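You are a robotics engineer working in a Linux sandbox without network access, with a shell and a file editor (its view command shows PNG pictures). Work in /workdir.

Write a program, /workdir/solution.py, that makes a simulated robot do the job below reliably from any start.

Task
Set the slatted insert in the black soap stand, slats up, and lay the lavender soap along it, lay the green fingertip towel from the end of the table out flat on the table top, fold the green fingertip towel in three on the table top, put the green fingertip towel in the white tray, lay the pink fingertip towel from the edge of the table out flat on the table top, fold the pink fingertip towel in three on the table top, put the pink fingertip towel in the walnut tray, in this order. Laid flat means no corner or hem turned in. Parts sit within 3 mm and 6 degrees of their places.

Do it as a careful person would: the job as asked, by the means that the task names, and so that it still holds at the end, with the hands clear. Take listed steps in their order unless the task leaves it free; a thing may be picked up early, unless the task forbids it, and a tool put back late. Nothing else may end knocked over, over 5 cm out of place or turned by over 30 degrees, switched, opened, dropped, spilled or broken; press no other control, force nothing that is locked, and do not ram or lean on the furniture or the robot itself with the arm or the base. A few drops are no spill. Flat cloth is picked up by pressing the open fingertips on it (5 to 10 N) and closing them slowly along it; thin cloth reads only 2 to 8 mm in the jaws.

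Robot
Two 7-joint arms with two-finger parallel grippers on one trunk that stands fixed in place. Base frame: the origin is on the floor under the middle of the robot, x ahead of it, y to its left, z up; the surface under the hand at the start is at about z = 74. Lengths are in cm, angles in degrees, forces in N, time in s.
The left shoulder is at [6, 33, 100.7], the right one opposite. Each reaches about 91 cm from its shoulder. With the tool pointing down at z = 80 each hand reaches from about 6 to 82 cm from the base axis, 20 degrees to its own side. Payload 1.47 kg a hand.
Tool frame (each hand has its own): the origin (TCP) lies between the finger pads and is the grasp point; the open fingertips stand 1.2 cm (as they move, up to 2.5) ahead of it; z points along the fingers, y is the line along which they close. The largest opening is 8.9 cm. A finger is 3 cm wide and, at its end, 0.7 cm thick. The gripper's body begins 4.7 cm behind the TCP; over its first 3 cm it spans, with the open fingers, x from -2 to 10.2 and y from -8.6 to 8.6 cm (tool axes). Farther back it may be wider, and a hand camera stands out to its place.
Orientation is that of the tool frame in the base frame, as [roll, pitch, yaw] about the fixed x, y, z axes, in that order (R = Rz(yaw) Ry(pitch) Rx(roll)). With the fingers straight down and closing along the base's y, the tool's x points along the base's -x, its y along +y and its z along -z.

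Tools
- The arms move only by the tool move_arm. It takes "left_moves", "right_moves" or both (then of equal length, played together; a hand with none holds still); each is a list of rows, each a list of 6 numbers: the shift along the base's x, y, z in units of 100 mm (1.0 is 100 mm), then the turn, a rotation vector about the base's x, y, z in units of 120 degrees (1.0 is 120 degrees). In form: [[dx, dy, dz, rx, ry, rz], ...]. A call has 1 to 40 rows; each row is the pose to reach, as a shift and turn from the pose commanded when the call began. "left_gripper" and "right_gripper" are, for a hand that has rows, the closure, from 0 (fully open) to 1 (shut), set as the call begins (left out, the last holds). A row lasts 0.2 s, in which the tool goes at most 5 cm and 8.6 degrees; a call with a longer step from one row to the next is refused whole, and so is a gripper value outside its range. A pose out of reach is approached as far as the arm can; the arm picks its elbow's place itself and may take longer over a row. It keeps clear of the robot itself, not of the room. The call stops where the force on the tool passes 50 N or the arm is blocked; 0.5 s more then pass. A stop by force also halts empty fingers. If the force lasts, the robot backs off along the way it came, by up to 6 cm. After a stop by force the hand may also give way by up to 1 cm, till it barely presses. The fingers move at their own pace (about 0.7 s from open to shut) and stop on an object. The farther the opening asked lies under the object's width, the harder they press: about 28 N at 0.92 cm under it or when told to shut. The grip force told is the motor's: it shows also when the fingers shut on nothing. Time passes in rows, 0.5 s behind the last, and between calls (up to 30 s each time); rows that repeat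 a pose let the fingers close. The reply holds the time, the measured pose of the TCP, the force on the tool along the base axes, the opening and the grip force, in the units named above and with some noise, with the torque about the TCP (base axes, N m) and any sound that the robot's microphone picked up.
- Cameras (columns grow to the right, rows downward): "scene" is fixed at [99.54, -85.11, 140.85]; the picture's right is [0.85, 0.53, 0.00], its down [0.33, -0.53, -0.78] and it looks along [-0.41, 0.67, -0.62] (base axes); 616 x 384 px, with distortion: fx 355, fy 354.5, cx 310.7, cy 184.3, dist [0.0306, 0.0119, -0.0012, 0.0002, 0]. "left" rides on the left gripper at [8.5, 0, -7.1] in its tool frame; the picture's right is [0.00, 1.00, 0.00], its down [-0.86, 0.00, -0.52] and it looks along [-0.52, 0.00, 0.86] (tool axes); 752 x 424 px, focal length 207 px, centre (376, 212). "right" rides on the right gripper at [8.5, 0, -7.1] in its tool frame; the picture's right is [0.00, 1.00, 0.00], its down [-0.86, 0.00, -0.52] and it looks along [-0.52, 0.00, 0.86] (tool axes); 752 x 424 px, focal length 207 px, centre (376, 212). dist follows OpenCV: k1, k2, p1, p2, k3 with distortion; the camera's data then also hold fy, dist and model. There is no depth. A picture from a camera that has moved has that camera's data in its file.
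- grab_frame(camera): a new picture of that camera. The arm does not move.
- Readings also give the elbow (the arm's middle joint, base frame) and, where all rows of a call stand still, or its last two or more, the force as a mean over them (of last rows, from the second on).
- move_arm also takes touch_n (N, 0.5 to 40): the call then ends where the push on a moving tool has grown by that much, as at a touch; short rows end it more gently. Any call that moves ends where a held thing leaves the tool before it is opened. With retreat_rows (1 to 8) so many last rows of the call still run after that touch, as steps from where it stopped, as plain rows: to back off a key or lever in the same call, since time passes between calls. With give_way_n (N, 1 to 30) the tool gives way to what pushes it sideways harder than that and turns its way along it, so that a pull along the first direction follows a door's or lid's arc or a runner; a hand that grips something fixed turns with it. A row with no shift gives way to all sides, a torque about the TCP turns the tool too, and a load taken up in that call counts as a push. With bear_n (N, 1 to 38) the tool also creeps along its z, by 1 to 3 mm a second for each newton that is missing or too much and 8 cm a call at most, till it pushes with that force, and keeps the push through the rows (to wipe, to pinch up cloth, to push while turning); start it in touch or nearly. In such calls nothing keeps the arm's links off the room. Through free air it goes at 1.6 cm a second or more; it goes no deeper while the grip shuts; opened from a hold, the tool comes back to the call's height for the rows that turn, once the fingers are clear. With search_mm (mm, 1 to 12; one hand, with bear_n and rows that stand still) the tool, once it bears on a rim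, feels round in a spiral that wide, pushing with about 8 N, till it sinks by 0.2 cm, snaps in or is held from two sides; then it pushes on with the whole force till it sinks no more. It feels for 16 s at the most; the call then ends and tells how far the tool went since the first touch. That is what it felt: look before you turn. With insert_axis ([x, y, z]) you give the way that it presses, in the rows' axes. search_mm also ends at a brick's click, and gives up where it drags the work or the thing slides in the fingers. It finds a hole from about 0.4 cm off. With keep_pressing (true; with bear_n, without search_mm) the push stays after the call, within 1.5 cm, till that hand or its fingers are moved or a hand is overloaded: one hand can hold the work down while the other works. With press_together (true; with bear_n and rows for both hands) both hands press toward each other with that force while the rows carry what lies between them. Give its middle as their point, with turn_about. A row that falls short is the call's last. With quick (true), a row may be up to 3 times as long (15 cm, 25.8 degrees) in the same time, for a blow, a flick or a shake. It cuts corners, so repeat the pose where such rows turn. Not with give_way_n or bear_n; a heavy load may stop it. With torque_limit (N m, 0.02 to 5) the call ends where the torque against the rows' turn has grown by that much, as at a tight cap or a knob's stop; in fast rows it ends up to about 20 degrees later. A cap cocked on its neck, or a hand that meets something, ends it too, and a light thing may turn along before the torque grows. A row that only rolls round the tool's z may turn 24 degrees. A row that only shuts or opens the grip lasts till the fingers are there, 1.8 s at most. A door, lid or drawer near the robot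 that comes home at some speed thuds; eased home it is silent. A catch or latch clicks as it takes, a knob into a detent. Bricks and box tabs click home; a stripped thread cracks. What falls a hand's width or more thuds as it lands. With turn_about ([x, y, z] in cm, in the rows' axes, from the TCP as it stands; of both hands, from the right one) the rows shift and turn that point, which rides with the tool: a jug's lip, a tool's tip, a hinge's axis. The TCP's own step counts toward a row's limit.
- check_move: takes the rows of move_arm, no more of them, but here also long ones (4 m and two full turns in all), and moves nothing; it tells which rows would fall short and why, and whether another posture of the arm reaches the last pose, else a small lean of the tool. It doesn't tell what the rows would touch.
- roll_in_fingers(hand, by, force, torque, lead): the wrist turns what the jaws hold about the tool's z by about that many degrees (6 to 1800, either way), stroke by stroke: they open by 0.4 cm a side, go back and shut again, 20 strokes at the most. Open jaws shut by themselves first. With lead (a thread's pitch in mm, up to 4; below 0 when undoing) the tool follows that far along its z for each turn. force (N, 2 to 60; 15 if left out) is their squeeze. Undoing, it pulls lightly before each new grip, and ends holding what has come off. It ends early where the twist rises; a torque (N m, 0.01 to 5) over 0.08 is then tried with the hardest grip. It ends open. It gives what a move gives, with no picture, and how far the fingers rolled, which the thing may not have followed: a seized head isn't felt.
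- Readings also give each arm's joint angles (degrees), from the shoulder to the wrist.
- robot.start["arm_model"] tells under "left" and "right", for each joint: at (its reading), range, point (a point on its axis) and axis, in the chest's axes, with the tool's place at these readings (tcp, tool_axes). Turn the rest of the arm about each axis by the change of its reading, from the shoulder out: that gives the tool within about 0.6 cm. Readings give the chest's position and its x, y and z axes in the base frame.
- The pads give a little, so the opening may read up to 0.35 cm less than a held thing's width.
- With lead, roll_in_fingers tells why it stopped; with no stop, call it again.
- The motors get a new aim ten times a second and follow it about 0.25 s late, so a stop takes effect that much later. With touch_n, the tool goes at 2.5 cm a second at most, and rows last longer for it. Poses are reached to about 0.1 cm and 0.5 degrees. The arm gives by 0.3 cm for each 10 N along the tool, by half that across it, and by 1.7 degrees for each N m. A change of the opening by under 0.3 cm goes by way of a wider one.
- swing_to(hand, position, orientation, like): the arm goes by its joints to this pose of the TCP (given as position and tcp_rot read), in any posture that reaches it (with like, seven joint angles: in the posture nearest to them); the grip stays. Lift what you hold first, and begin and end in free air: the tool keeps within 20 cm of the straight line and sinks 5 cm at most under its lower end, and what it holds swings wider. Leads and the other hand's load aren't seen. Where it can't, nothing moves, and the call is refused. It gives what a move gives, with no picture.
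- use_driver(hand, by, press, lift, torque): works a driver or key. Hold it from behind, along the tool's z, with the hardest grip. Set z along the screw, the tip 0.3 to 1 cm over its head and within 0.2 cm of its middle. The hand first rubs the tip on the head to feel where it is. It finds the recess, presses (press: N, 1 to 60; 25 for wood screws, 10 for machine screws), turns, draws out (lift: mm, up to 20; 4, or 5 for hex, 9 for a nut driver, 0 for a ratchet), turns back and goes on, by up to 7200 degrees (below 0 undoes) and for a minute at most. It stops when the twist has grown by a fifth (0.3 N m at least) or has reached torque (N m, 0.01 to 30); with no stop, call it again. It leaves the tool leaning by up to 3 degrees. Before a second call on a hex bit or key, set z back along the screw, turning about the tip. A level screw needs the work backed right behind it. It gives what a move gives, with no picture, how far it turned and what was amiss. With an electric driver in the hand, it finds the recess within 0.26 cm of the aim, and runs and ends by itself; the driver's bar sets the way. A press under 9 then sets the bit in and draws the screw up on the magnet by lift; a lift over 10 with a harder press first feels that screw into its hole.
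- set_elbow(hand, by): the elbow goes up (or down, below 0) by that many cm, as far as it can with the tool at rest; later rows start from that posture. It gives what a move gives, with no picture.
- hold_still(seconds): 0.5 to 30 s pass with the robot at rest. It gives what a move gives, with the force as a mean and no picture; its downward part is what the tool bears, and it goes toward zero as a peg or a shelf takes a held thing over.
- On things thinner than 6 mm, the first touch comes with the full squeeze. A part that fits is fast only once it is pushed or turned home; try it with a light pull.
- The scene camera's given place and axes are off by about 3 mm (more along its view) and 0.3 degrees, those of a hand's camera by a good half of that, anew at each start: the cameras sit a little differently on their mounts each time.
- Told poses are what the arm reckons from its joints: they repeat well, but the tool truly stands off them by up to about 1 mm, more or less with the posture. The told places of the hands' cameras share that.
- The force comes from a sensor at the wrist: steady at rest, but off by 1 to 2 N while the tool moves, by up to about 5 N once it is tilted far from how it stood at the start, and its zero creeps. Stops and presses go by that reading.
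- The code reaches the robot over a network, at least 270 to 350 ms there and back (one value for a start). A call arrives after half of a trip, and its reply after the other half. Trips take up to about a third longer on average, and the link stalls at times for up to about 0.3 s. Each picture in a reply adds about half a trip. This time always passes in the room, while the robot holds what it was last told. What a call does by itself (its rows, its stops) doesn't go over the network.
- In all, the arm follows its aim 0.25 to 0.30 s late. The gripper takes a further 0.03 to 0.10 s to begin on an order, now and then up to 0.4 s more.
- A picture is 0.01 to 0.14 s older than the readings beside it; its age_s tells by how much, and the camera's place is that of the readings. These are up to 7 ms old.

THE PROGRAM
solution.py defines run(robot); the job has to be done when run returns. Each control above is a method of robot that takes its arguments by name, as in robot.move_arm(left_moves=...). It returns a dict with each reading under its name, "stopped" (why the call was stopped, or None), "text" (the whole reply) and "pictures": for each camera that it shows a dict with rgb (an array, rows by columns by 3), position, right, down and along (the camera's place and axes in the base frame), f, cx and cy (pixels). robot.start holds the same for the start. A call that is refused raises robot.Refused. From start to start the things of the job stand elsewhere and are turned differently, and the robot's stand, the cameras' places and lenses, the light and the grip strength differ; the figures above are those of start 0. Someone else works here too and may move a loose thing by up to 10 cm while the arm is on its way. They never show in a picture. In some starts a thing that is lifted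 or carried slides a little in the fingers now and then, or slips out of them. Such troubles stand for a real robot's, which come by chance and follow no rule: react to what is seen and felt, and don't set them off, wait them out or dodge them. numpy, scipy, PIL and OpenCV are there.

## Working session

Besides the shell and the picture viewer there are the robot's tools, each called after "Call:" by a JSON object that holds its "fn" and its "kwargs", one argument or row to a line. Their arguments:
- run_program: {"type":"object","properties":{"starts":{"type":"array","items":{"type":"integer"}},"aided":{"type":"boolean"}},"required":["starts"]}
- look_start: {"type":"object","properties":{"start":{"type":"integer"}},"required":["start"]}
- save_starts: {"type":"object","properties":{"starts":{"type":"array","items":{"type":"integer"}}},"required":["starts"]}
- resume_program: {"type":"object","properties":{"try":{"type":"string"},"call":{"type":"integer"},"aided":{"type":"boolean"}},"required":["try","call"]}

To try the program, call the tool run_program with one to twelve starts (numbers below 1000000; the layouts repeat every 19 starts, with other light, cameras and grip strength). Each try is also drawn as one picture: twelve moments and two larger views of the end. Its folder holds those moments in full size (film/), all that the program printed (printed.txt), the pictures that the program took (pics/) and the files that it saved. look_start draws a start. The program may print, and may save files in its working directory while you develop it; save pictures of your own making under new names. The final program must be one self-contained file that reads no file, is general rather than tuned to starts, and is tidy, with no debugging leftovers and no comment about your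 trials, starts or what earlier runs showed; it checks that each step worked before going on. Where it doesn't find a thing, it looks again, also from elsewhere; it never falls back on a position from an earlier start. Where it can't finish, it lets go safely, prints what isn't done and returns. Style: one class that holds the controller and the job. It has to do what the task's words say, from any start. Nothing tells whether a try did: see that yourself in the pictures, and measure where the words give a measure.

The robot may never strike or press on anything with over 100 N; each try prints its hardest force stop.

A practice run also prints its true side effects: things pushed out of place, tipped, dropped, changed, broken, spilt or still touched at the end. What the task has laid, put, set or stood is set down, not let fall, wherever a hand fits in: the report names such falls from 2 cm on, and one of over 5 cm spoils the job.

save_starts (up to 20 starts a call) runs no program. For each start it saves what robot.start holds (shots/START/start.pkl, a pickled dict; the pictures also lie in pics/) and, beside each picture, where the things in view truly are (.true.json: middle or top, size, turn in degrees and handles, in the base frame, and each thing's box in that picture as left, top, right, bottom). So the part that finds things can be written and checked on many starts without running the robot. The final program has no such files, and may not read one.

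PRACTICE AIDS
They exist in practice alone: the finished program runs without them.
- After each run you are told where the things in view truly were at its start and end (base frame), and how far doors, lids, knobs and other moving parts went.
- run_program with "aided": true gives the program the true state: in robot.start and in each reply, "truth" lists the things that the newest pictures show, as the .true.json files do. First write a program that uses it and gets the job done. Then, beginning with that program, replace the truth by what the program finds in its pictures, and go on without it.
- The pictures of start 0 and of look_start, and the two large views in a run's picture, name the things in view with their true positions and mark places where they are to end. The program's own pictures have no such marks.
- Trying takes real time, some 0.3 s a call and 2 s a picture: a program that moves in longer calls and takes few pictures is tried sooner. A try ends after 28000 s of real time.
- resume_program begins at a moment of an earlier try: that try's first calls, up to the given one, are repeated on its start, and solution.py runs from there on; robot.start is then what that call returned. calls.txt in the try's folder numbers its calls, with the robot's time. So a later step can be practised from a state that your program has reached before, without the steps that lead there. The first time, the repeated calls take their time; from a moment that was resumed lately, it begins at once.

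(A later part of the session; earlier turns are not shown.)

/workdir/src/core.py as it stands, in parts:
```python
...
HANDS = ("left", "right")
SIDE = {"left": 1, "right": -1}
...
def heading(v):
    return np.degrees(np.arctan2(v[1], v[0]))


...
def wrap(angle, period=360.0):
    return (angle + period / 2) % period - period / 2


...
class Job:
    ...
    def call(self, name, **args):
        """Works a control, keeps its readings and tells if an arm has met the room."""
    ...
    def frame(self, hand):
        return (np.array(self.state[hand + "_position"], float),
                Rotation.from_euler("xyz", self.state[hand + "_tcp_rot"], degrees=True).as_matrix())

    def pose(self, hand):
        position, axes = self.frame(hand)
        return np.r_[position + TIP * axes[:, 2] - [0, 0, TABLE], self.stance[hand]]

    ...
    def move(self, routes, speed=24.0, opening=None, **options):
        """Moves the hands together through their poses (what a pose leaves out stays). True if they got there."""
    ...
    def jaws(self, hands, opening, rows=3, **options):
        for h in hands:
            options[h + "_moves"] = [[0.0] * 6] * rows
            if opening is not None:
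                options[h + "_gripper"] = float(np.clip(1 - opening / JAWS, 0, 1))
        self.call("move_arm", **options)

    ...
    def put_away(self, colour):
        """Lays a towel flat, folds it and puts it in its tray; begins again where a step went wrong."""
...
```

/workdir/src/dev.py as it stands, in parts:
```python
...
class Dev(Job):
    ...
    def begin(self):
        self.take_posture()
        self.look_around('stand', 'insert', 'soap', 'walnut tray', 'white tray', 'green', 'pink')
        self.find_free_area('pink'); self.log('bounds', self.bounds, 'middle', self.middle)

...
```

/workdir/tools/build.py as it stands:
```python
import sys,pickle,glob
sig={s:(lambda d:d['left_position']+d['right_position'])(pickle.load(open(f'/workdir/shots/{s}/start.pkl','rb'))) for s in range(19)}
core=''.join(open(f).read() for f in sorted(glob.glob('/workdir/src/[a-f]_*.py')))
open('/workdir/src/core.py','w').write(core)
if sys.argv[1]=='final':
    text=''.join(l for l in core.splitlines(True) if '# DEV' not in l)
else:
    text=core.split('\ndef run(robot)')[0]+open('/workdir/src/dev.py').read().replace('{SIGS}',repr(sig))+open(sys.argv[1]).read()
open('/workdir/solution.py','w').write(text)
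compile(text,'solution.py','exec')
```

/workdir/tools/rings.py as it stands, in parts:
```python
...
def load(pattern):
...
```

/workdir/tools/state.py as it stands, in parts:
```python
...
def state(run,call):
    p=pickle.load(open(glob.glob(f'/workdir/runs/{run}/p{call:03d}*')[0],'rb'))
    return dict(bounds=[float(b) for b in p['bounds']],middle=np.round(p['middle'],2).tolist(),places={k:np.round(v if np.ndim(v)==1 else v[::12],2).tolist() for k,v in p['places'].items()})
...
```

View /workdir/view/a.png

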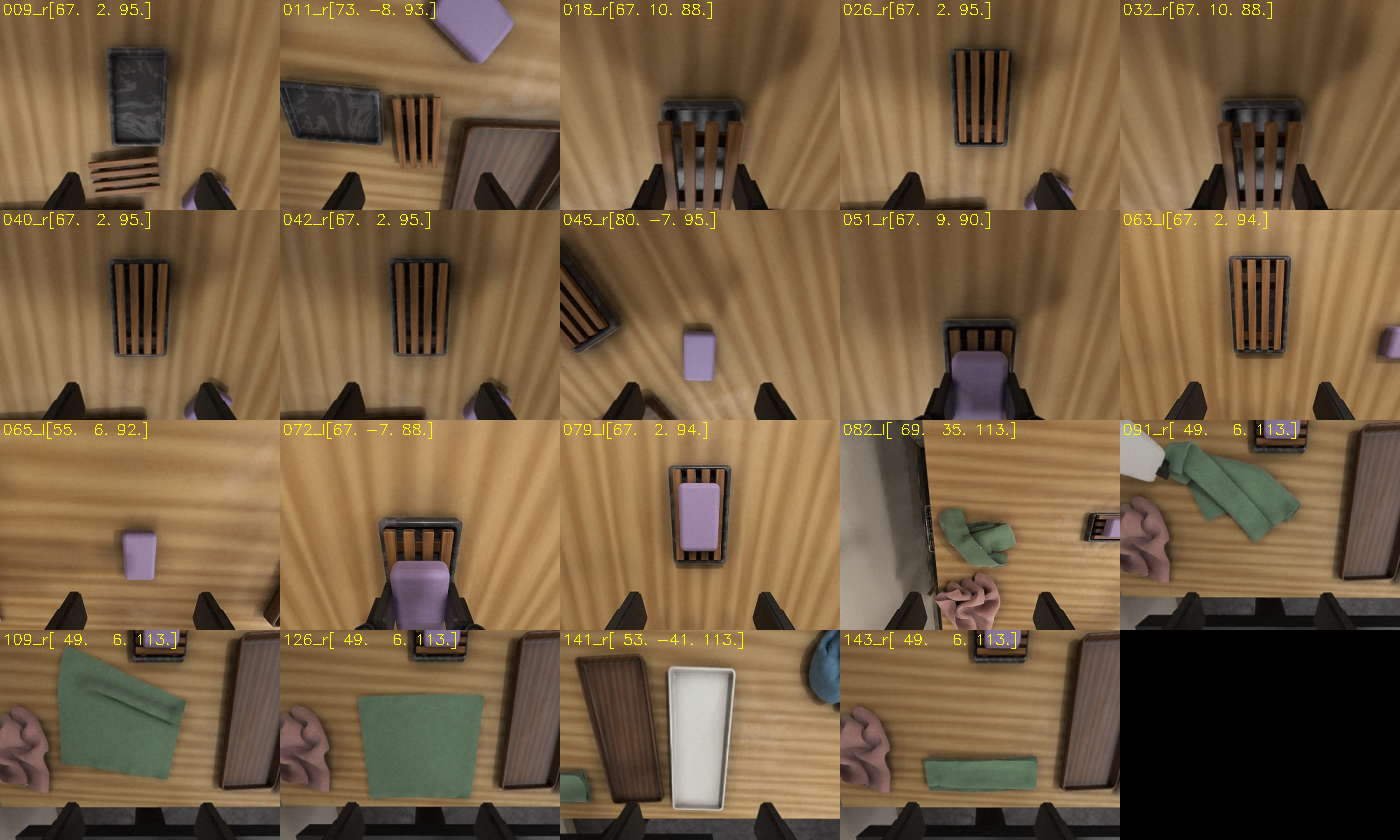

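```bash
cd /workdir && cat > exp/e17.py <<'E'
def run(robot):
    J = Dev(robot); J.bounds = (27.5, -88, 47); J.middle = np.array([45, 5.5]); J.stance['right'] = np.array([-180, 0, 13.5])
    def alive(tag):
        J.call('grab_frame', camera='scene'); print(tag, J.pose('right')[:3], J.state['right_contact_force'], [t['centre'] for t in J.truth if 'soap' in t['name']], [t['own_corners'] for t in J.truth if 'towel' in t['name']][:1], flush=True)
    p = J.pose('right'); alive('start')
    J.call('hold_still', seconds=5); alive('wait')
    J.move({'right': [[p[0], p[1], 6], [55, p[1], 6], [55, p[1], 2]]}); J.move({'right': [[55, p[1], -0.3]]}, speed=2.5, touch_n=4); alive('table')
    J.move({'right': [[55, p[1], 6], [p[0], -6.2, 6, -180, 0, -13.5], [p[0], -6.2, 3.2]]}); J.move({'right': [[p[0], -6.2, -0.3]]}, speed=2.5, touch_n=4); alive('other end')
    J.move({'right': [[p[0], -6.2, 6], [p[0], p[1], 6, -180, 0, 13.5], [p[0], p[1], 3.2]]}); J.move({'right': [[p[0], p[1], -0.3]]}, speed=2.5, touch_n=4); alive('same end')
E
python3 tools/build.py exp/e17.py; python3 - <<'E'
import pickle,cv2,numpy as np
T=[]
for f in ('p001_right','p016_right'):
    p=pickle.load(open(f'/workdir/runs/037_start245/{f}.pkl','rb')); T.append(cv2.imdecode(p['png'],1)[...,::-1]); print([(t['name'],t.get('own_corners'),t.get('lies_open'),t.get('size')) for t in p['truth'] if 'towel' in t['name']])
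cv2.imwrite('/workdir/view/a.png',np.hstack(T))
E
```

```text
[('fingertip towel', [[41.6, -9.2, 76.4], [41.7, 20.0, 76.5], [32.7, 20.2, 74.3], [33.4, -9.4, 74.9]], 0.38, None), ('fingertip towel', [[48.1, 45.1, 74.3], [54.6, 35.6, 74.3], [32.9, 35.0, 74.3], [46.5, 42.2, 75.8]], 0.36, None)]
[('fingertip towel', [[41.5, -9.2, 76.4], [41.7, 20.2, 76.5], [32.5, 20.2, 74.3], [33.4, -9.3, 74.8]], 0.37, None), ('fingertip towel', [[48.1, 45.1, 74.3], [54.6, 35.6, 74.3], [32.9, 35.0, 74.3], [46.5, 42.2, 75.8]], 0.36, None)]
```

View /workdir/view/a.png

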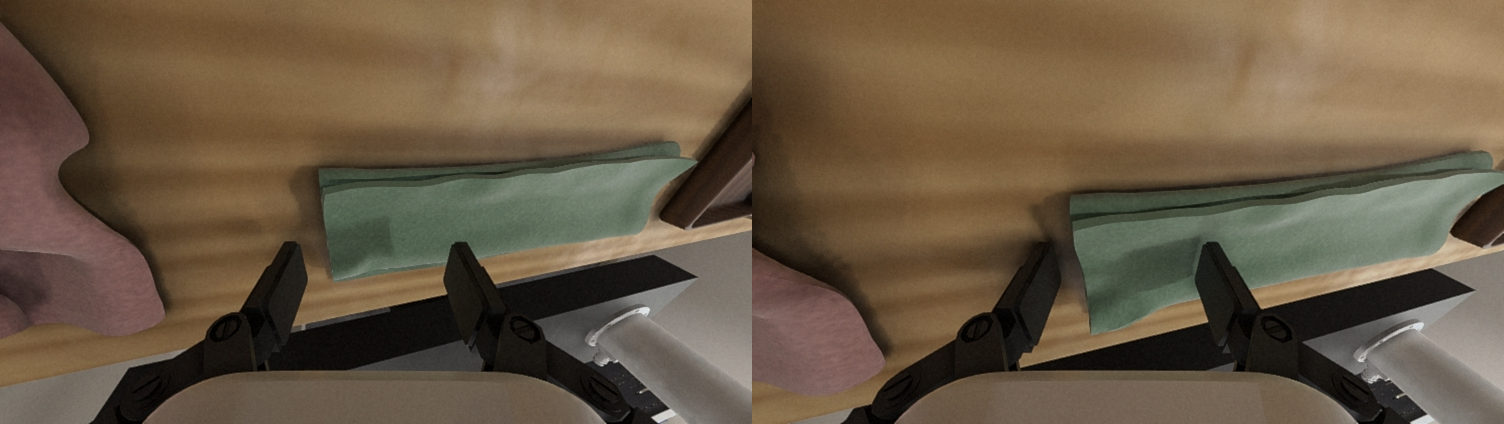

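Call:
{"fn": "resume_program", "kwargs": {
  "try": "036_start245",
  "call": 114,
  "aided": true
}}

```text
start 245: the program did not end by itself; ended at 274 s after 8 calls; force stops 0; side effects: the physics blew up; wallx+ is still touched; pressed on the robot itself with the arm or base; pressed on tiled wall with the arm or base; pressed on wally+ with the arm or base; pressed on wallx+ with the arm or base; picture: runs/038_start245/film.png
truly, at the start (base frame, cm): slatted insert middle [65.1, -9.0, 74.8], turned -174.0 degrees; lavender soap middle [77.4, -13.0, 75.1], turned -122.0 degrees; fingertip towel middle [63.7, 35.3, 76.5], its own corners [[68.6, 34.5, 74.3], [63.5, 26.4, 74.3], [56.8, 27.4, 74.3], [71.7, 39.6, 74.3]], 23% lying open; table top top [70.0, -20.5, 74.0], turned -90.0 degrees; tray white top [48.8, -41.3, 74.6], turned -2.0 degrees; fingertip towel middle [44.9, 37.7, 75.8], its own corners [[48.1, 45.1, 74.3], [54.6, 35.6, 74.3], [32.9, 35.0, 74.3], [46.5, 42.2, 75.8]], 36% lying open; tray walnut top [50.8, -23.0, 74.6], turned 3.0 degrees; blue pyjama top middle [67.4, -75.0, 76.9], its own corners (two of the hem, then the upper outer ends) [[72.2, -77.0, 74.2], [65.6, -76.4, 74.1], [58.8, -77.0, 74.1], [73.9, -71.2, 74.1]], the middle of its top edge [61.9, -73.5, 76.2], 20% lying open; white tray middle [48.8, -41.3, 75.3], turned -2.0 degrees
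start [37.93 17.43  3.24] [-0.2, -0.2, 0.1] [[67.1, 1.5, 77.8], [67.0, 1.5, 74.9]] [[[41.6, -9.2, 76.4], [41.7, 20.0, 76.5], [32.7, 20.2, 74.3], [33.4, -9.4, 74.9]]]
wait [37.94 17.41  3.25] [0.3, -0.3, 0.1] [[67.1, 1.5, 77.8], [67.0, 1.5, 74.9]] [[[41.6, -9.2, 76.4], [41.7, 20.0, 76.5], [32.7, 20.2, 74.3], [33.4, -9.4, 74.9]]]
table [55.03 17.46 -0.16] [0.1, -0.8, 1.4] [[67.1, 1.5, 77.8], [67.0, 1.5, 74.9]] [[[41.6, -9.2, 76.4], [41.7, 20.0, 76.5], [32.7, 20.2, 74.3], [33.4, -9.4, 74.9]]]
```

```bash
cd /workdir && cat > exp/e17.py <<'E'
def run(robot):
    print(robot.start['text'], flush=True)
    J = Dev(robot); J.stance['left'][0] = 270; J.stance['right'][0] = -270
    for h in HANDS:
        yaw = heading(-J.frame(h)[1][:, 0]); J.stance[h][0] = SIDE[h] * 250 + wrap(yaw - SIDE[h] * 250)
    J.jaws(HANDS, 4.5); J.begin(); print(J.put_away('green'), J.state['text'][-200:])
E
python3 tools/build.py exp/e17.py
```

```text
(no output)
```

Call:
{"fn": "resume_program", "kwargs": {
  "try": "036_start245",
  "call": 89,
  "aided": true
}}

```text
start 245: the program crashed; ended at 225 s after 14 calls; force stops 0; side effects: none; picture: runs/039_start245/film.png
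truly, at the start (base frame, cm): slatted insert middle [65.1, -9.0, 74.8], turned -174.0 degrees; lavender soap middle [77.4, -13.0, 75.1], turned -122.0 degrees; fingertip towel middle [63.7, 35.3, 76.5], its own corners [[68.6, 34.5, 74.3], [63.5, 26.4, 74.3], [56.8, 27.4, 74.3], [71.7, 39.6, 74.3]], 23% lying open; table top top [70.0, -20.5, 74.0], turned -90.0 degrees; tray white top [48.8, -41.3, 74.6], turned -2.0 degrees; fingertip towel middle [44.9, 37.7, 75.8], its own corners [[48.1, 45.1, 74.3], [54.6, 35.6, 74.3], [32.9, 35.0, 74.3], [46.5, 42.2, 75.8]], 36% lying open; tray walnut top [50.8, -23.0, 74.6], turned 3.0 degrees; blue pyjama top middle [67.4, -75.0, 76.9], its own corners (two of the hem, then the upper outer ends) [[72.2, -77.0, 74.2], [65.6, -76.4, 74.1], [58.8, -77.0, 74.1], [73.9, -71.2, 74.1]], the middle of its top edge [61.9, -73.5, 76.2], 20% lying open; white tray middle [48.8, -41.3, 75.3], turned -2.0 degrees
truly, at the end (base frame, cm): slatted insert middle [67.1, 1.4, 75.8], turned -90.0 degrees; lavender soap middle [67.1, 1.5, 77.8], turned 90.0 degrees; fingertip towel middle [50.1, 10.4, 74.5], its own corners [[56.2, -6.1, 74.6], [65.7, 21.9, 74.5], [40.5, 26.8, 74.3], [35.7, -1.5, 75.3]], 91% lying open; table top top [70.0, -20.5, 74.0], turned -90.0 degrees; tray white top [48.8, -41.3, 74.6], turned -2.0 degrees; fingertip towel middle [44.9, 37.7, 75.8], its own corners [[48.1, 45.1, 74.3], [54.6, 35.6, 74.3], [32.9, 35.0, 74.3], [46.5, 42.2, 75.8]], 36% lying open; tray walnut top [50.8, -23.0, 74.6], turned 3.0 degrees; soap stand middle [67.0, 1.5, 74.9], turned -90.0 degrees; white tray middle [48.8, -41.3, 75.3], turned -2.0 degrees
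time: 190.7
left_position: [41.8, 24.67, 76.8]
left_tcp_rot: [179.6, 0.2, 81.3]
left_contact_force: [1.0, -0.7, 5.3]
left_mean force: [1.0, -0.46, 5.88]
left_torque: [0.0, -0.13, -0.04]
left_finger_gap: 0.45
left_grasp_force: 27.8
left_joint angles: [1.7, 5.2, 10.9, 150.6, -2.1, 24.0, 95.8]
left_elbow: [13.7, 31.8, 129.4]
right_position: [37.9, 0.17, 76.78]
right_tcp_rot: [-179.9, 0.3, -98.9]
right_contact_force: [0.0, -0.3, 7.1]
right_mean force: [0.29, -0.2, 6.52]
right_torque: [0.01, -0.06, 0.01]
right_finger_gap: 0.38
right_grasp_force: 28.0
right_joint angles: [31.1, 18.8, 14.5, 131.0, -8.9, 30.8, 151.5]
right_elbow: [17.51, -24.5, 126.81]
left joints allow a turn about the tool's z of: [310.0, -80.0]
right joints allow a turn about the tool's z of: [70.0, -360.0]
chest position: [-0.02, -0.02, 100.69]
chest axes: [[1.0, 0.0, 0.0001], [0.0, 1.0, 0.0001], [-0.0001, -0.0001, 1.0]]
Traceback (most recent call last):
  File "solution.py", line 1012, in run
    J.jaws(HANDS, 4.5); J.begin(); print(J.put_away('green'), J.state['text'][-200:])
                        ~~~~~~~^^
  File "solution.py", line 997, in begin
    self.look_around('stand', 'insert', 'soap', 'walnut tray', 'white tray', 'green', 'pink')
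    ~~~~~~~~~~~~~~~~^^^^^^^^^^^^^^^^^^^^^^^^^^^^^^^^^^^^^^^^^^^^^^^^^^^^^^^^^^^^^^^^^^^^^^^^^
  File "solution.py", line 399, in look_around
    raise LookupError("cannot find: " + ", ".join(missing))
LookupError: cannot find: stand, insert
```

```bash
cd /workdir && cp final_v3.py solution.py && python3 tools/build.py final && diff solution.py final_v3.py && echo same && wc -l solution.py && ls runs | tail -30
```

```text
same
923 solution.py
034_start209
034_start210
034_start211
035_start212
035_start213
035_start214
035_start215
035_start216
035_start217
035_start218
035_start222
035_start225
035_start227
035_start228
035_start229
036_start230
036_start231
036_start232
036_start233
036_start235
036_start236
036_start237
036_start239
036_start240
036_start242
036_start245
036_start246
037_start245
038_start245
039_start245
```

```bash
cd /workdir && cat solution.py | sed -n 1,470p
```

```text
"""Sets up the soap stand, then lays out, folds and puts away the two fingertip towels."""
import contextlib
import itertools

import cv2
import numpy as np
from scipy import ndimage
from scipy.spatial.transform import Rotation

HANDS = ("left", "right")
SIDE = {"left": 1, "right": -1}
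SHOULDER = {"left": np.array([6.0, 33.0, 100.7]), "right": np.array([6.0, -33.0, 100.7])}
TABLE = 74.0      # height of the table top
TIP = 2.45        # the shut fingertips stand this far ahead of the TCP
JAWS = 8.88       # largest opening
REACH = 63.0      # largest stretch of an arm, see Job.stretch_of
LONG, SHORT = 30.0, 27.0    # sides of a towel

# Length, width, height and the radius of the edges.
SHAPE = {"stand": (11.6, 7.1, 1.8, 0.3), "insert": (10.0, 5.6, 1.7, 0.05), "soap": (6.8, 4.2, 2.2, 0.6),
         "walnut tray": (34.5, 14.5, 2.6, 0.3), "white tray": (34.5, 14.5, 2.6, 0.3)}
# Height of a part's foot in the stand, and of the fingertips over its foot when it is gripped.
SEAT = {"insert": 1.0, "soap": 2.7}
GRIP = {"insert": 0.7, "soap": 0.45}
# Tints (log R/G, log B/G, log G) against the wood of the table, and how far they spread.
TINT = {"stand": ((-0.19, 0.36, -0.65), (0.1, 0.18, 0.6)), "soap": ((-0.09, 0.62, 0.08), (0.09, 0.16, 0.4)),
        "walnut tray": ((0.04, 0.22, -0.55), (0.2, 0.12, 0.27)), "white tray": ((-0.22, 0.39, 0.55), (0.1, 0.18, 0.45))}
CLOTH = {"green": np.array([-0.38, 0.15, -0.22]), "pink": np.array([0.04, 0.33, 0.05])}
TRAY = {"green": "white tray", "pink": "walnut tray"}
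# Places (x, y) and pitch of the left and the right hand for a look over the whole table.
VIEWPOINTS = (((50, 20, 25), (47, -30, 10)), ((44, 12, 10), (52, -42, 25)), ((54, 0, 25), (45, -55, 10)))


def unit(v):
    return np.asarray(v, float) / max(np.linalg.norm(v), 1e-9)


def distance(a, b):
    return np.linalg.norm(np.asarray(a)[..., :2] - np.asarray(b)[..., :2], axis=-1)


def heading(v):
    return np.degrees(np.arctan2(v[1], v[0]))


def direction(angle):
    return np.array([np.cos(np.radians(angle)), np.sin(np.radians(angle))])


def wrap(angle, period=360.0):
    return (angle + period / 2) % period - period / 2


def turn(axis, angle):
    return Rotation.from_rotvec(np.radians(angle) * np.asarray(axis, float)).as_matrix()


def box_corners(place, length, width):
    along, across = length / 2 * direction(place[2]), width / 2 * direction(place[2] + 90)
    return place[:2] + np.array([along - across, along + across, across - along, -along - across])


def outside(points, place, length, width):
    """How far the points lie outside a rectangle; below zero inside it."""
    offset = points - place[:2]
    return np.maximum(np.abs(offset @ direction(place[2])) - length / 2, np.abs(offset @ direction(place[2] + 90)) - width / 2)


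class Job:
    """The controller and the job.

    A pose is (x, y, height of the fingertips over the table, yaw, pitch, roll); a place is (x, y, heading).
    """

    def __init__(self, robot):
        self.robot = robot
        self.state = robot.start
        self.stance = {h: np.array([SIDE[h] * 180.0, 0, 0]) for h in HANDS}    # yaw, pitch and roll, with whole turns kept
        self.holding = set()
        self.places = {}
        self.bounds = None     # near edge, right end and left end of the table
        self.middle = None     # middle of the free part of the table
        self.shading = None    # x, y and brightness of points on the towel seen last

    # ------------------------------------------------------------------ moving

    def call(self, name, **args):
        """Works a control, keeps its readings and tells if an arm has met the room."""
        reply = getattr(self.robot, name)(**args)
        for line in reply["text"].splitlines():
            if "leant on" in line or "blocked" in line:
                print("Warning:", line)
        if "left_position" in reply:
            self.state = reply
        return reply

    def frame(self, hand):
        return (np.array(self.state[hand + "_position"], float),
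                Rotation.from_euler("xyz", self.state[hand + "_tcp_rot"], degrees=True).as_matrix())

    def pose(self, hand):
        position, axes = self.frame(hand)
        return np.r_[position + TIP * axes[:, 2] - [0, 0, TABLE], self.stance[hand]]

    def gap(self, hand):
        return self.state[hand + "_finger_gap"]

    @staticmethod
    def axes_of(pose):
        return Rotation.from_euler("ZYX", np.r_[pose[3:], 0][:3], degrees=True).as_matrix() @ np.diag([-1.0, 1, -1])

    @staticmethod
    def stretch_of(hand, pose, axes):
        """How far the shoulder is from the wrist's bend when the fingertips are at this pose."""
        arm = np.add(pose[:3], [0, 0, TABLE]) - (24.7 + TIP) * axes[:, 2] - SHOULDER[hand]
        along = arm @ axes[:, 2]
        return np.hypot(along, np.sqrt(max(arm @ arm - along ** 2, 0)) - 7.6)

    def tool_frame(self, hand, pose):
        """The TCP and the tool's axes for a pose; the tool leans outward as far as the reach needs."""
        tip, axes = pose[:3] + [0, 0, TABLE], self.axes_of(pose)
        if self.stretch_of(hand, pose, axes) > REACH:
            across = unit(np.cross(tip - SHOULDER[hand], [0, 0, 1]))
            low, high = 0.0, 50.0
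            for _ in range(10):
                lean = (low + high) / 2
                low, high = (lean, high) if self.stretch_of(hand, pose, turn(across, lean) @ axes) > REACH else (low, lean)
            axes = turn(across, high) @ axes
        return tip - TIP * axes[:, 2], axes

    def rows_for(self, routes, speed):
        """Cuts routes into rows: for each row and hand the TCP, the tool's axes and the stance."""
        last = {h: self.pose(h) for h in routes}
        before = {h: self.frame(h) for h in routes}
        rows = []
        for leg in zip(*routes.values()):
            goal = {h: np.r_[point, last[h][len(point):]] for h, point in zip(routes, leg)}
            steps = int(max(max(np.linalg.norm((goal[h] - last[h])[:3]) / (0.2 * speed),
                                np.linalg.norm((goal[h] - last[h])[3:]) / 8.3) for h in routes)) + 1
            for share in np.arange(1, steps + 1) / steps:
                pose = {h: last[h] + share * (goal[h] - last[h]) for h in routes}
                after = {h: self.tool_frame(h, pose[h]) for h in routes}
                shift = {h: after[h][0] - before[h][0] for h in routes}
                spin = {h: Rotation.from_matrix(after[h][1] @ before[h][1].T).as_rotvec(degrees=True) for h in routes}
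                parts = int(max(max(np.linalg.norm(shift[h]) / 4.95, np.linalg.norm(spin[h]) / 8.5) for h in routes)) + 1
                rows += [{h: (before[h][0] + part * shift[h], turn(spin[h], part) @ before[h][1], pose[h][3:]) for h in routes}
                         for part in np.arange(1, parts + 1) / parts]
                before = after
            last = goal
        return rows

    def move(self, routes, speed=24.0, opening=None, **options):
        """Moves the hands together through their poses (what a pose leaves out stays). True if they got there."""
        rows = self.rows_for(routes, speed)
        origin = {h: self.frame(h) for h in routes}
        for first in range(0, len(rows), 40):
            batch, args = rows[first:first + 40], dict(options)
            for h in routes:
                args[h + "_moves"] = [((row[h][0] - origin[h][0]) / 10).tolist()
                                      + (Rotation.from_matrix(row[h][1] @ origin[h][1].T).as_rotvec(degrees=True) / 120).tolist()
                                      for row in batch]
                if opening is not None and h not in self.holding:
                    args[h + "_gripper"] = float(np.clip(1 - opening / JAWS, 0, 1))
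            reply = self.call("move_arm", **args)
            origin = batch[-1]
            short = reply["stopped"] or "approached as far" in reply["text"]
            if short:
                origin = min(batch, key=lambda row: sum(np.linalg.norm(row[h][0] - self.frame(h)[0])
                                                        + 10 * np.linalg.norm(row[h][1] - self.frame(h)[1]) for h in routes))
            self.stance.update({h: origin[h][2] for h in routes})
            if short:
                return False
        return True

    def jaws(self, hands, opening, rows=3, **options):
        for h in hands:
            options[h + "_moves"] = [[0.0] * 6] * rows
            if opening is not None:
                options[h + "_gripper"] = float(np.clip(1 - opening / JAWS, 0, 1))
        self.call("move_arm", **options)

    def release(self, hands, opening):
        self.jaws(hands, opening)
        self.holding -= set(hands)

    def travel(self, goals, opening=None, clear=10.0):
        """Takes hands to their goals by way of a clear height; other empty hands go out of the way."""
        goals = {h: goals.get(h) or self.parked(h) for h in HANDS if h in goals or h not in self.holding}
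        for attempt in range(2):
            wound_up = (any(abs(self.state[h + "_joint angles"][2]) > 60 for h in HANDS)
                        or self.bounds and self.state["left_elbow"][1] > max(self.bounds[2] + 8, 35.5))
            if (attempt or wound_up) and not self.holding:
                self.take_posture()
            routes = {}
            for h, goal in goals.items():
                now = self.pose(h)
                rise = max(now[2], clear) if distance(now, goal) > 3 else now[2]
                routes[h] = [[*now[:2], rise], [*goal[:2], max(goal[2], min(rise, clear)), *np.r_[goal[3:], 0, 0][:3]], goal]
            if self.move(routes, opening=opening):
                return True
            if self.holding:
                break
        return False

    def least_x(self, hand):
        """How far ahead a raised hand keeps, or its elbow would swing out past the table's end, where a wall may be."""
        return max(42, 72 - self.bounds[2]) if hand == "left" else 34

    def parked(self, hand):
        y = np.clip(self.middle[1] + SIDE[hand] * 38, -60, self.bounds[2] - 3)
        return [max(42, self.least_x(hand)), y, 25, SIDE[hand] * 180, 0]

    @staticmethod
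    def yaw_for(hand, closing, near=205):
        """The yaw at which the jaws close along this heading."""
        near *= SIDE[hand]
        return near + wrap(closing - 90 - near, 180)

    def take_posture(self):
        """Brings both arms into an elbow-up posture with the wrists mid-range."""
        for h in sorted(HANDS, key=lambda h: SIDE[h] * self.pose(h)[1]):
            rise = 18 - self.pose(h)[2]
            if rise > 1:
                self.call("move_arm", **{h + "_moves": [[0, 0, rise * k / 50, 0, 0, 0] for k in range(1, 6)]})
            with contextlib.suppress(self.robot.Refused):
                self.call("swing_to", hand=h, position=[44.0, SIDE[h] * 22.0, 104.0], orientation=[180.0, 0.0, 0.0],
                          like=[16, -18, 0, 125, 0, 73, 16])
                self.stance[h] = np.array([SIDE[h] * 180.0, 0, 0])
    # ------------------------------------------------------------------ seeing

    def picture(self, hand):
        return dict(self.call("grab_frame", camera=hand)["pictures"][hand], gap=self.gap(hand))

    @staticmethod
    def project(picture, points):
        rays = np.asarray(points, float) - picture["position"]
        depth = np.maximum(rays @ picture["along"], 1e-3)
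        x, y = rays @ picture["right"] / depth, rays @ picture["down"] / depth
        if "dist" in picture:
            k1, k2, p1, p2, k3 = picture["dist"]
            r = x * x + y * y
            gain = 1 + r * (k1 + r * (k2 + r * k3))
            x, y = x * gain + 2 * p1 * x * y + p2 * (r + 2 * x * x), y * gain + p1 * (r + 2 * y * y) + 2 * p2 * x * y
        pixels = [picture["cx"] - 0.5 + picture["f"] * x, picture["cy"] - 0.5 + picture.get("fy", picture["f"]) * y]
        return np.clip(np.stack(pixels, -1), -1e4, 1e4).astype(np.float32)

    def top_view(self, picture, centre, half, height, cell):
        """A map of the picture at one height: each cell's place and its tint against the wood (NaN where unseen)."""
        image = cv2.GaussianBlur(picture["rgb"].astype(np.float32), (0, 0), 0.7)
        rows, columns = np.indices(image.shape[:2])
        down, aside = (rows - picture["cy"]) / picture["f"], np.abs(columns - picture["cx"]) / picture["f"]
        inner = picture["gap"] / 24 - 0.03
        fingers = (down > 0.03 + picture["gap"] / 80) & (aside > inner) & (aside < inner + 0.1 + down)
        image[fingers | (down > 0.7)] = np.nan
        steps = np.arange(-half, half, cell)
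        xy = np.stack(np.meshgrid(centre[0] + steps, centre[1] + steps, indexing="ij"), -1)
        pixels = self.project(picture, np.dstack([xy, np.full(xy.shape[:2], TABLE + height)]))
        log = np.log(cv2.remap(image, pixels, None, cv2.INTER_LINEAR, borderValue=[np.nan] * 3) + 4)
        tint = np.stack([log[..., 0] - log[..., 1], log[..., 2] - log[..., 1], log[..., 1]], -1)
        wood = np.array([0.24, -0.42, 0.0])
        for radius in (0.2, 0.1):
            alike = (distance(tint, wood) < radius) & (tint[..., 2] > 3.8)
            wood = np.median(tint[alike], axis=0) if alike.any() else wood
        return xy, tint - wood

    def on_table(self, xy):
        near, right, left = self.bounds
        return (xy[..., 0] > near + 0.2) & (xy[..., 1] > right) & (xy[..., 1] < left - 0.2)

    def off(self, xy, thing):
        return outside(xy, self.places[thing], *SHAPE[thing][:2])

    def measure_table(self, pictures):
        found = []
        for picture in pictures:
            xy, tint = self.top_view(picture, (60, -25), 95, 0, 0.25)
            wood = ndimage.binary_opening((distance(tint, [0, 0]) < 0.17) & (tint[..., 2] > -0.8), iterations=2)
            labels = ndimage.label(wood)[0]
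            wood = labels == np.argmax(np.bincount(labels[wood], minlength=1))
            near = np.percentile(xy[wood.argmax(0)[wood.any(0)], 0, 0], 12)
            found.append((near, *np.percentile(xy[wood][:, 1], [0.2, 99.8])))
        found = np.array(found)
        self.bounds = found[:, 0].mean(), found[:, 1].min(), found[:, 2].max()

    def find(self, picture, thing, centre, half, foot=0.0):
        """Where a thing is roughly, and how clearly it shows: the insert by its slots, the others by their tint."""
        length, width, height, _ = SHAPE[thing]
        xy, tint = self.top_view(picture, centre, half, foot + 0.7 * height, 0.25)
        tint[..., 2] = np.maximum(tint[..., 2], -1.5 if thing == "insert" else -0.7)
        if thing == "insert":
            like = 2 * np.minimum(tint[..., 2], 0.3)
        else:
            like = np.clip(2.5 * np.exp(-0.5 * np.sum(((tint - TINT[thing][0]) / TINT[thing][1]) ** 2, -1)) - 0.45, 0, 1)
        like = np.float32(np.nan_to_num(like) * self.on_table(xy))
        steps = np.arange(-int(2.3 * length) - 9, int(2.3 * length) + 10) * 0.25
        grid = np.stack(np.meshgrid(steps, steps, indexing="ij"), -1)
        best = (0.0, np.r_[centre[:2], 0])
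        for angle in range(-90, 90, 5):
            out, aside = outside(grid, np.array([0, 0, angle]), length, width), grid @ direction(angle + 90)
            masks = [(out < 0, (out > 0.3) & (out < 2))]
            if thing == "insert":
                masks = [((out < 0) & (np.abs(aside - slat) < 0.3), (out < 0) & (np.abs(aside - slot) < 0.25))
                         for slot, slat in ((-1.57, -0.78), (0, -0.78), (0, 0.78), (1.57, 0.78))]
            score = np.min([cv2.filter2D(like, -1, more / more.sum() - less / less.sum(), borderType=cv2.BORDER_CONSTANT)
                            for more, less in masks], axis=0)
            k = np.unravel_index(np.argmax(score), score.shape)
            if score[k] > best[0]:
                best = (score[k], np.r_[xy[k], angle])
        return best

    @staticmethod
    def blocks(thing):
        """A thing's shape as convex point clouds: one rounded box, or the insert's four slats."""
        length, width, height, radius = SHAPE[thing]
        boxes = [(0, width, 0)]
        if thing == "insert":
            boxes = [(y, 0.9, 0.9) for y in np.linspace(0.45 - width / 2, width / 2 - 0.45, 4)]
        ball = radius * np.array([unit(v) for v in itertools.product(range(-2, 3), repeat=3)])
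        cores = [itertools.product((radius - length / 2, length / 2 - radius), (y - w / 2 + radius, y + w / 2 - radius),
                                   (foot + radius, height - radius)) for y, w, foot in boxes]
        return [(np.array(list(core))[:, None] + ball).reshape(-1, 3) for core in cores]

    def fit(self, picture, thing, place, foot=0.0, span=(1.2, 0.7, 9)):
        """Refines a place until the thing's outline lies on the picture's edges. Gives the edges' strength too."""
        rgb = picture["rgb"].astype(np.float32)
        colours = np.sqrt(rgb + 4) @ np.float32([[1, -1, 0], [0, -1, 1], [0.15, 0.15, 0.15]]).T
        if thing == "stand":    # its rim glints, so only the step from grey inside to wood outside counts
            colours = 0.05 * (rgb[..., 0] - rgb[..., 2])

        def pixels(points, places):
            c, s = direction(places[:, 2:3])
            return self.project(picture, np.stack([places[:, :1] + c * points[:, 0] - s * points[:, 1],
                                                   places[:, 1:2] + s * points[:, 0] + c * points[:, 1],
                                                   0 * c + points[:, 2] + TABLE + foot], -1))

        for blur, scale in ((1.6, 1), (0.8, 0.3), (0.8, 0.08)):
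            points, normals = [], []
            for block in self.blocks(thing):
                seen = pixels(block, place[None])[0]
                hull = cv2.convexHull(seen, returnPoints=False)[:, 0]
                for a, b in zip(hull, np.roll(hull, -1)):
                    count = min(round(distance(seen[a], seen[b]) / 3), 60)
                    points += [block[a] + (block[b] - block[a]) * (k + 0.5) / count for k in range(count)]
                    normals += [unit(seen[b] - seen[a])[::-1] * [1.5 * blur, -1.5 * blur]] * count
            trials = np.array(list(itertools.product(*(np.linspace(-1, 1, n) for n in (17, 13, 9))))) * span * scale
            places = place + trials @ turn([0, 0, 1], place[2]).T
            at, normals = pixels(np.array(points), places), np.float32(normals)
            image = cv2.GaussianBlur(colours, (0, 0), blur)
            jump = cv2.remap(image, at + normals, None, cv2.INTER_LINEAR) - cv2.remap(image, at - normals, None, cv2.INTER_LINEAR)
            score = np.sqrt(np.maximum(jump, 0) if thing == "stand" else np.linalg.norm(jump, axis=-1)).mean(1)
            place = places[np.argmax(score)]
        return score.max(), place

    def outline(self, picture, colour, centre, half=34, height=0.4):
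        """The rim of a towel as an anticlockwise ring of points 0.25 cm apart, or None."""
        xy, tint = self.top_view(picture, centre, half, height, 0.1)
        own = CLOTH[colour]
        share = tint[..., :2] @ own[:2] / (own[:2] @ own[:2])
        aside = np.abs(tint[..., :2] @ unit([-own[1], own[0]]))
        mask = ((share > 0.5) & (share < 1.6) & (aside < 0.15) & (tint[..., 2] > -1.4)
                & (tint[..., 0] + tint[..., 2] < own[0] + own[2] + 0.42) & self.on_table(xy))
        if colour == "pink":
            mask &= (self.off(xy, "walnut tray") > 3) | (tint @ [1, 1, 0.25] > 0.27)
        mask = cv2.morphologyEx(mask.astype(np.uint8), cv2.MORPH_OPEN, np.ones((5, 5), np.uint8))
        contour = max(cv2.findContours(mask, cv2.RETR_EXTERNAL, cv2.CHAIN_APPROX_NONE)[0], key=cv2.contourArea, default=None)
        if contour is None or cv2.contourArea(contour) < 6000:
            return None
        inner = cv2.erode(mask, np.ones((13, 13), np.uint8)) > 0
        self.shading = np.c_[xy[inner], cv2.blur(np.nan_to_num(tint[..., 2]), (7, 7))[inner]]
        ring = ndimage.gaussian_filter1d(xy[contour[:, 0, 1], contour[:, 0, 0]], 2, axis=0, mode="wrap")
        if cv2.contourArea(ring.astype(np.float32), oriented=True) < 0:
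            ring = ring[::-1]
        run = np.r_[0, np.cumsum(distance(ring[1:], ring[:-1]))]
        return np.stack([np.interp(np.arange(0, run[-1], 0.25), run, ring[:, k]) for k in range(2)], -1)

    def look_around(self, *things):
        """Finds things or towels from high over the table, from other viewpoints if need be."""
        missing = list(things)
        for spots in VIEWPOINTS:
            self.travel({h: [x, y, 38, SIDE[h] * 180, pitch] for h, (x, y, pitch) in zip(HANDS, spots)}, JAWS)
            pictures = [self.picture(h) for h in HANDS]
            if self.bounds is None:
                self.measure_table(pictures)
            for thing in list(missing):
                if thing == "pink" and "walnut tray" in missing:    # the two are alike in tint, so the tray comes first
                    continue
                if thing in CLOTH:
                    rings = [self.outline(p, thing, (60, -10), 65, 1.0) for p in pictures]
                    seen = [(self.area(ring) * 10, ring) for ring in rings if ring is not None]
                else:
                    seen = [self.find(p, thing, (60, -20), 62) for p in pictures]
                score, place = max(seen, key=lambda pair: pair[0], default=(0, None))
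                if score > 0.55:
                    self.places[thing] = place
                    missing.remove(thing)
            if not missing:
                return
        raise LookupError("cannot find: " + ", ".join(missing))

    def find_free_area(self, other=None):
        """The middle of the table's free part: between the trays and the other towel, before the stand."""
        right = max(box_corners(self.places[t], *SHAPE[t][:2])[:, 1].max() for t in ("walnut tray", "white tray"))
        left = self.places[other][:, 1].min() if other else self.bounds[2]
        self.middle = np.array([self.bounds[0] + 17.5, right + np.clip((left - right) / 2, 17.5, 21)])

    # ------------------------------------------------------------------ the soap stand

    def approach_for(self, hand, place):
        """The least pitch at which a hand reaches a place with its jaws across it, and the heading of its fingers."""
        radial = heading(place[:2] - SHOULDER[hand][:2])
        head = radial + wrap(place[2] - radial, 180)
        for pitch in range(0, 34, 2):
            pose = [*place[:2], 1, 180 + head, pitch]
            if self.stretch_of(hand, pose, self.axes_of(pose)) < REACH - 0.4:
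                return pitch, head
        return np.inf, head

    def plan_for(self, part):
        """The hand and pitch to take a part with, and whether that grip will do at the stand too."""
        pitches = {h: [self.approach_for(h, self.places[t])[0] for t in (part, "stand")] for h in HANDS}
        nearest = sorted(HANDS, key=lambda h: distance(SHOULDER[h], self.places[part]))
        hand = min(nearest, key=lambda h: max(pitches[h]))
        if max(pitches[hand]) <= 12:
            return hand, max(pitches[hand]), True
        hand = min(nearest, key=lambda h: pitches[h][0])
        return hand, pitches[hand][0], False

    def over(self, hand, place, height, pitch):
        """The pose at which the lower corners of the pads are this high over the middle of a place."""
        head = self.approach_for(hand, place)[1]
        xy = place[:2] + min(0.035 * pitch, 0.7) * direction(head)
        return [*xy, height + 1.5 * np.sin(np.radians(pitch)), SIDE[hand] * 180 + head, pitch]

    def look_closely(self, hand, thing, pitch, back=0.0):
        """Hovers over a thing and measures it. Gives the picture, or None if the thing is no longer under the hand."""
        expected = self.places[thing]
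        pose = self.over(hand, expected, 9, pitch)
        self.travel({hand: [*(pose[:2] + back * direction(pose[3])), *pose[2:]]}, JAWS)
        picture = self.picture(hand)
        score, place = self.fit(picture, thing, expected)
        if thing != "stand" or score < 0.8:
            clear, rough = self.find(picture, thing, expected, 20)
            if clear < 0.4:
                self.look_around(thing)
                return None
            score, place = max((score, place), self.fit(picture, thing, rough), key=lambda pair: pair[0])
        self.places[thing] = place
        return picture if distance(place, expected) < 2 and abs(wrap(place[2] - expected[2], 180)) < 15 else None

    def inspect_stand(self, hand):
        """Measures the stand with the camera right above it, where errors of height and size cancel out."""
        for _ in range(4):
            picture = self.look_closely(hand, "stand", 13, back=6.6)
            if picture is not None:
                return picture
        raise LookupError("cannot find: stand")

    def seen_in_stand(self, picture, part):
        """Where a part lies in the stand, or None if it is not there."""
        place = stand = self.places["stand"]
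        if part == "soap":
            clear, rough = self.find(picture, part, stand, 12, SEAT[part])
            if clear < 0.5 or distance(rough, stand) > 3.5:
                return None
            place = np.r_[rough[:2], stand[2] + wrap(rough[2] - stand[2], 180)]
        score, place = self.fit(picture, part, place, SEAT[part], (1.5, 0.7, 9))
        return place if score > 0.85 else None

    def slide_nearer(self, hand, part):
        """Draws a part that is too far to grip toward the robot, with the fingertips on its top."""
```

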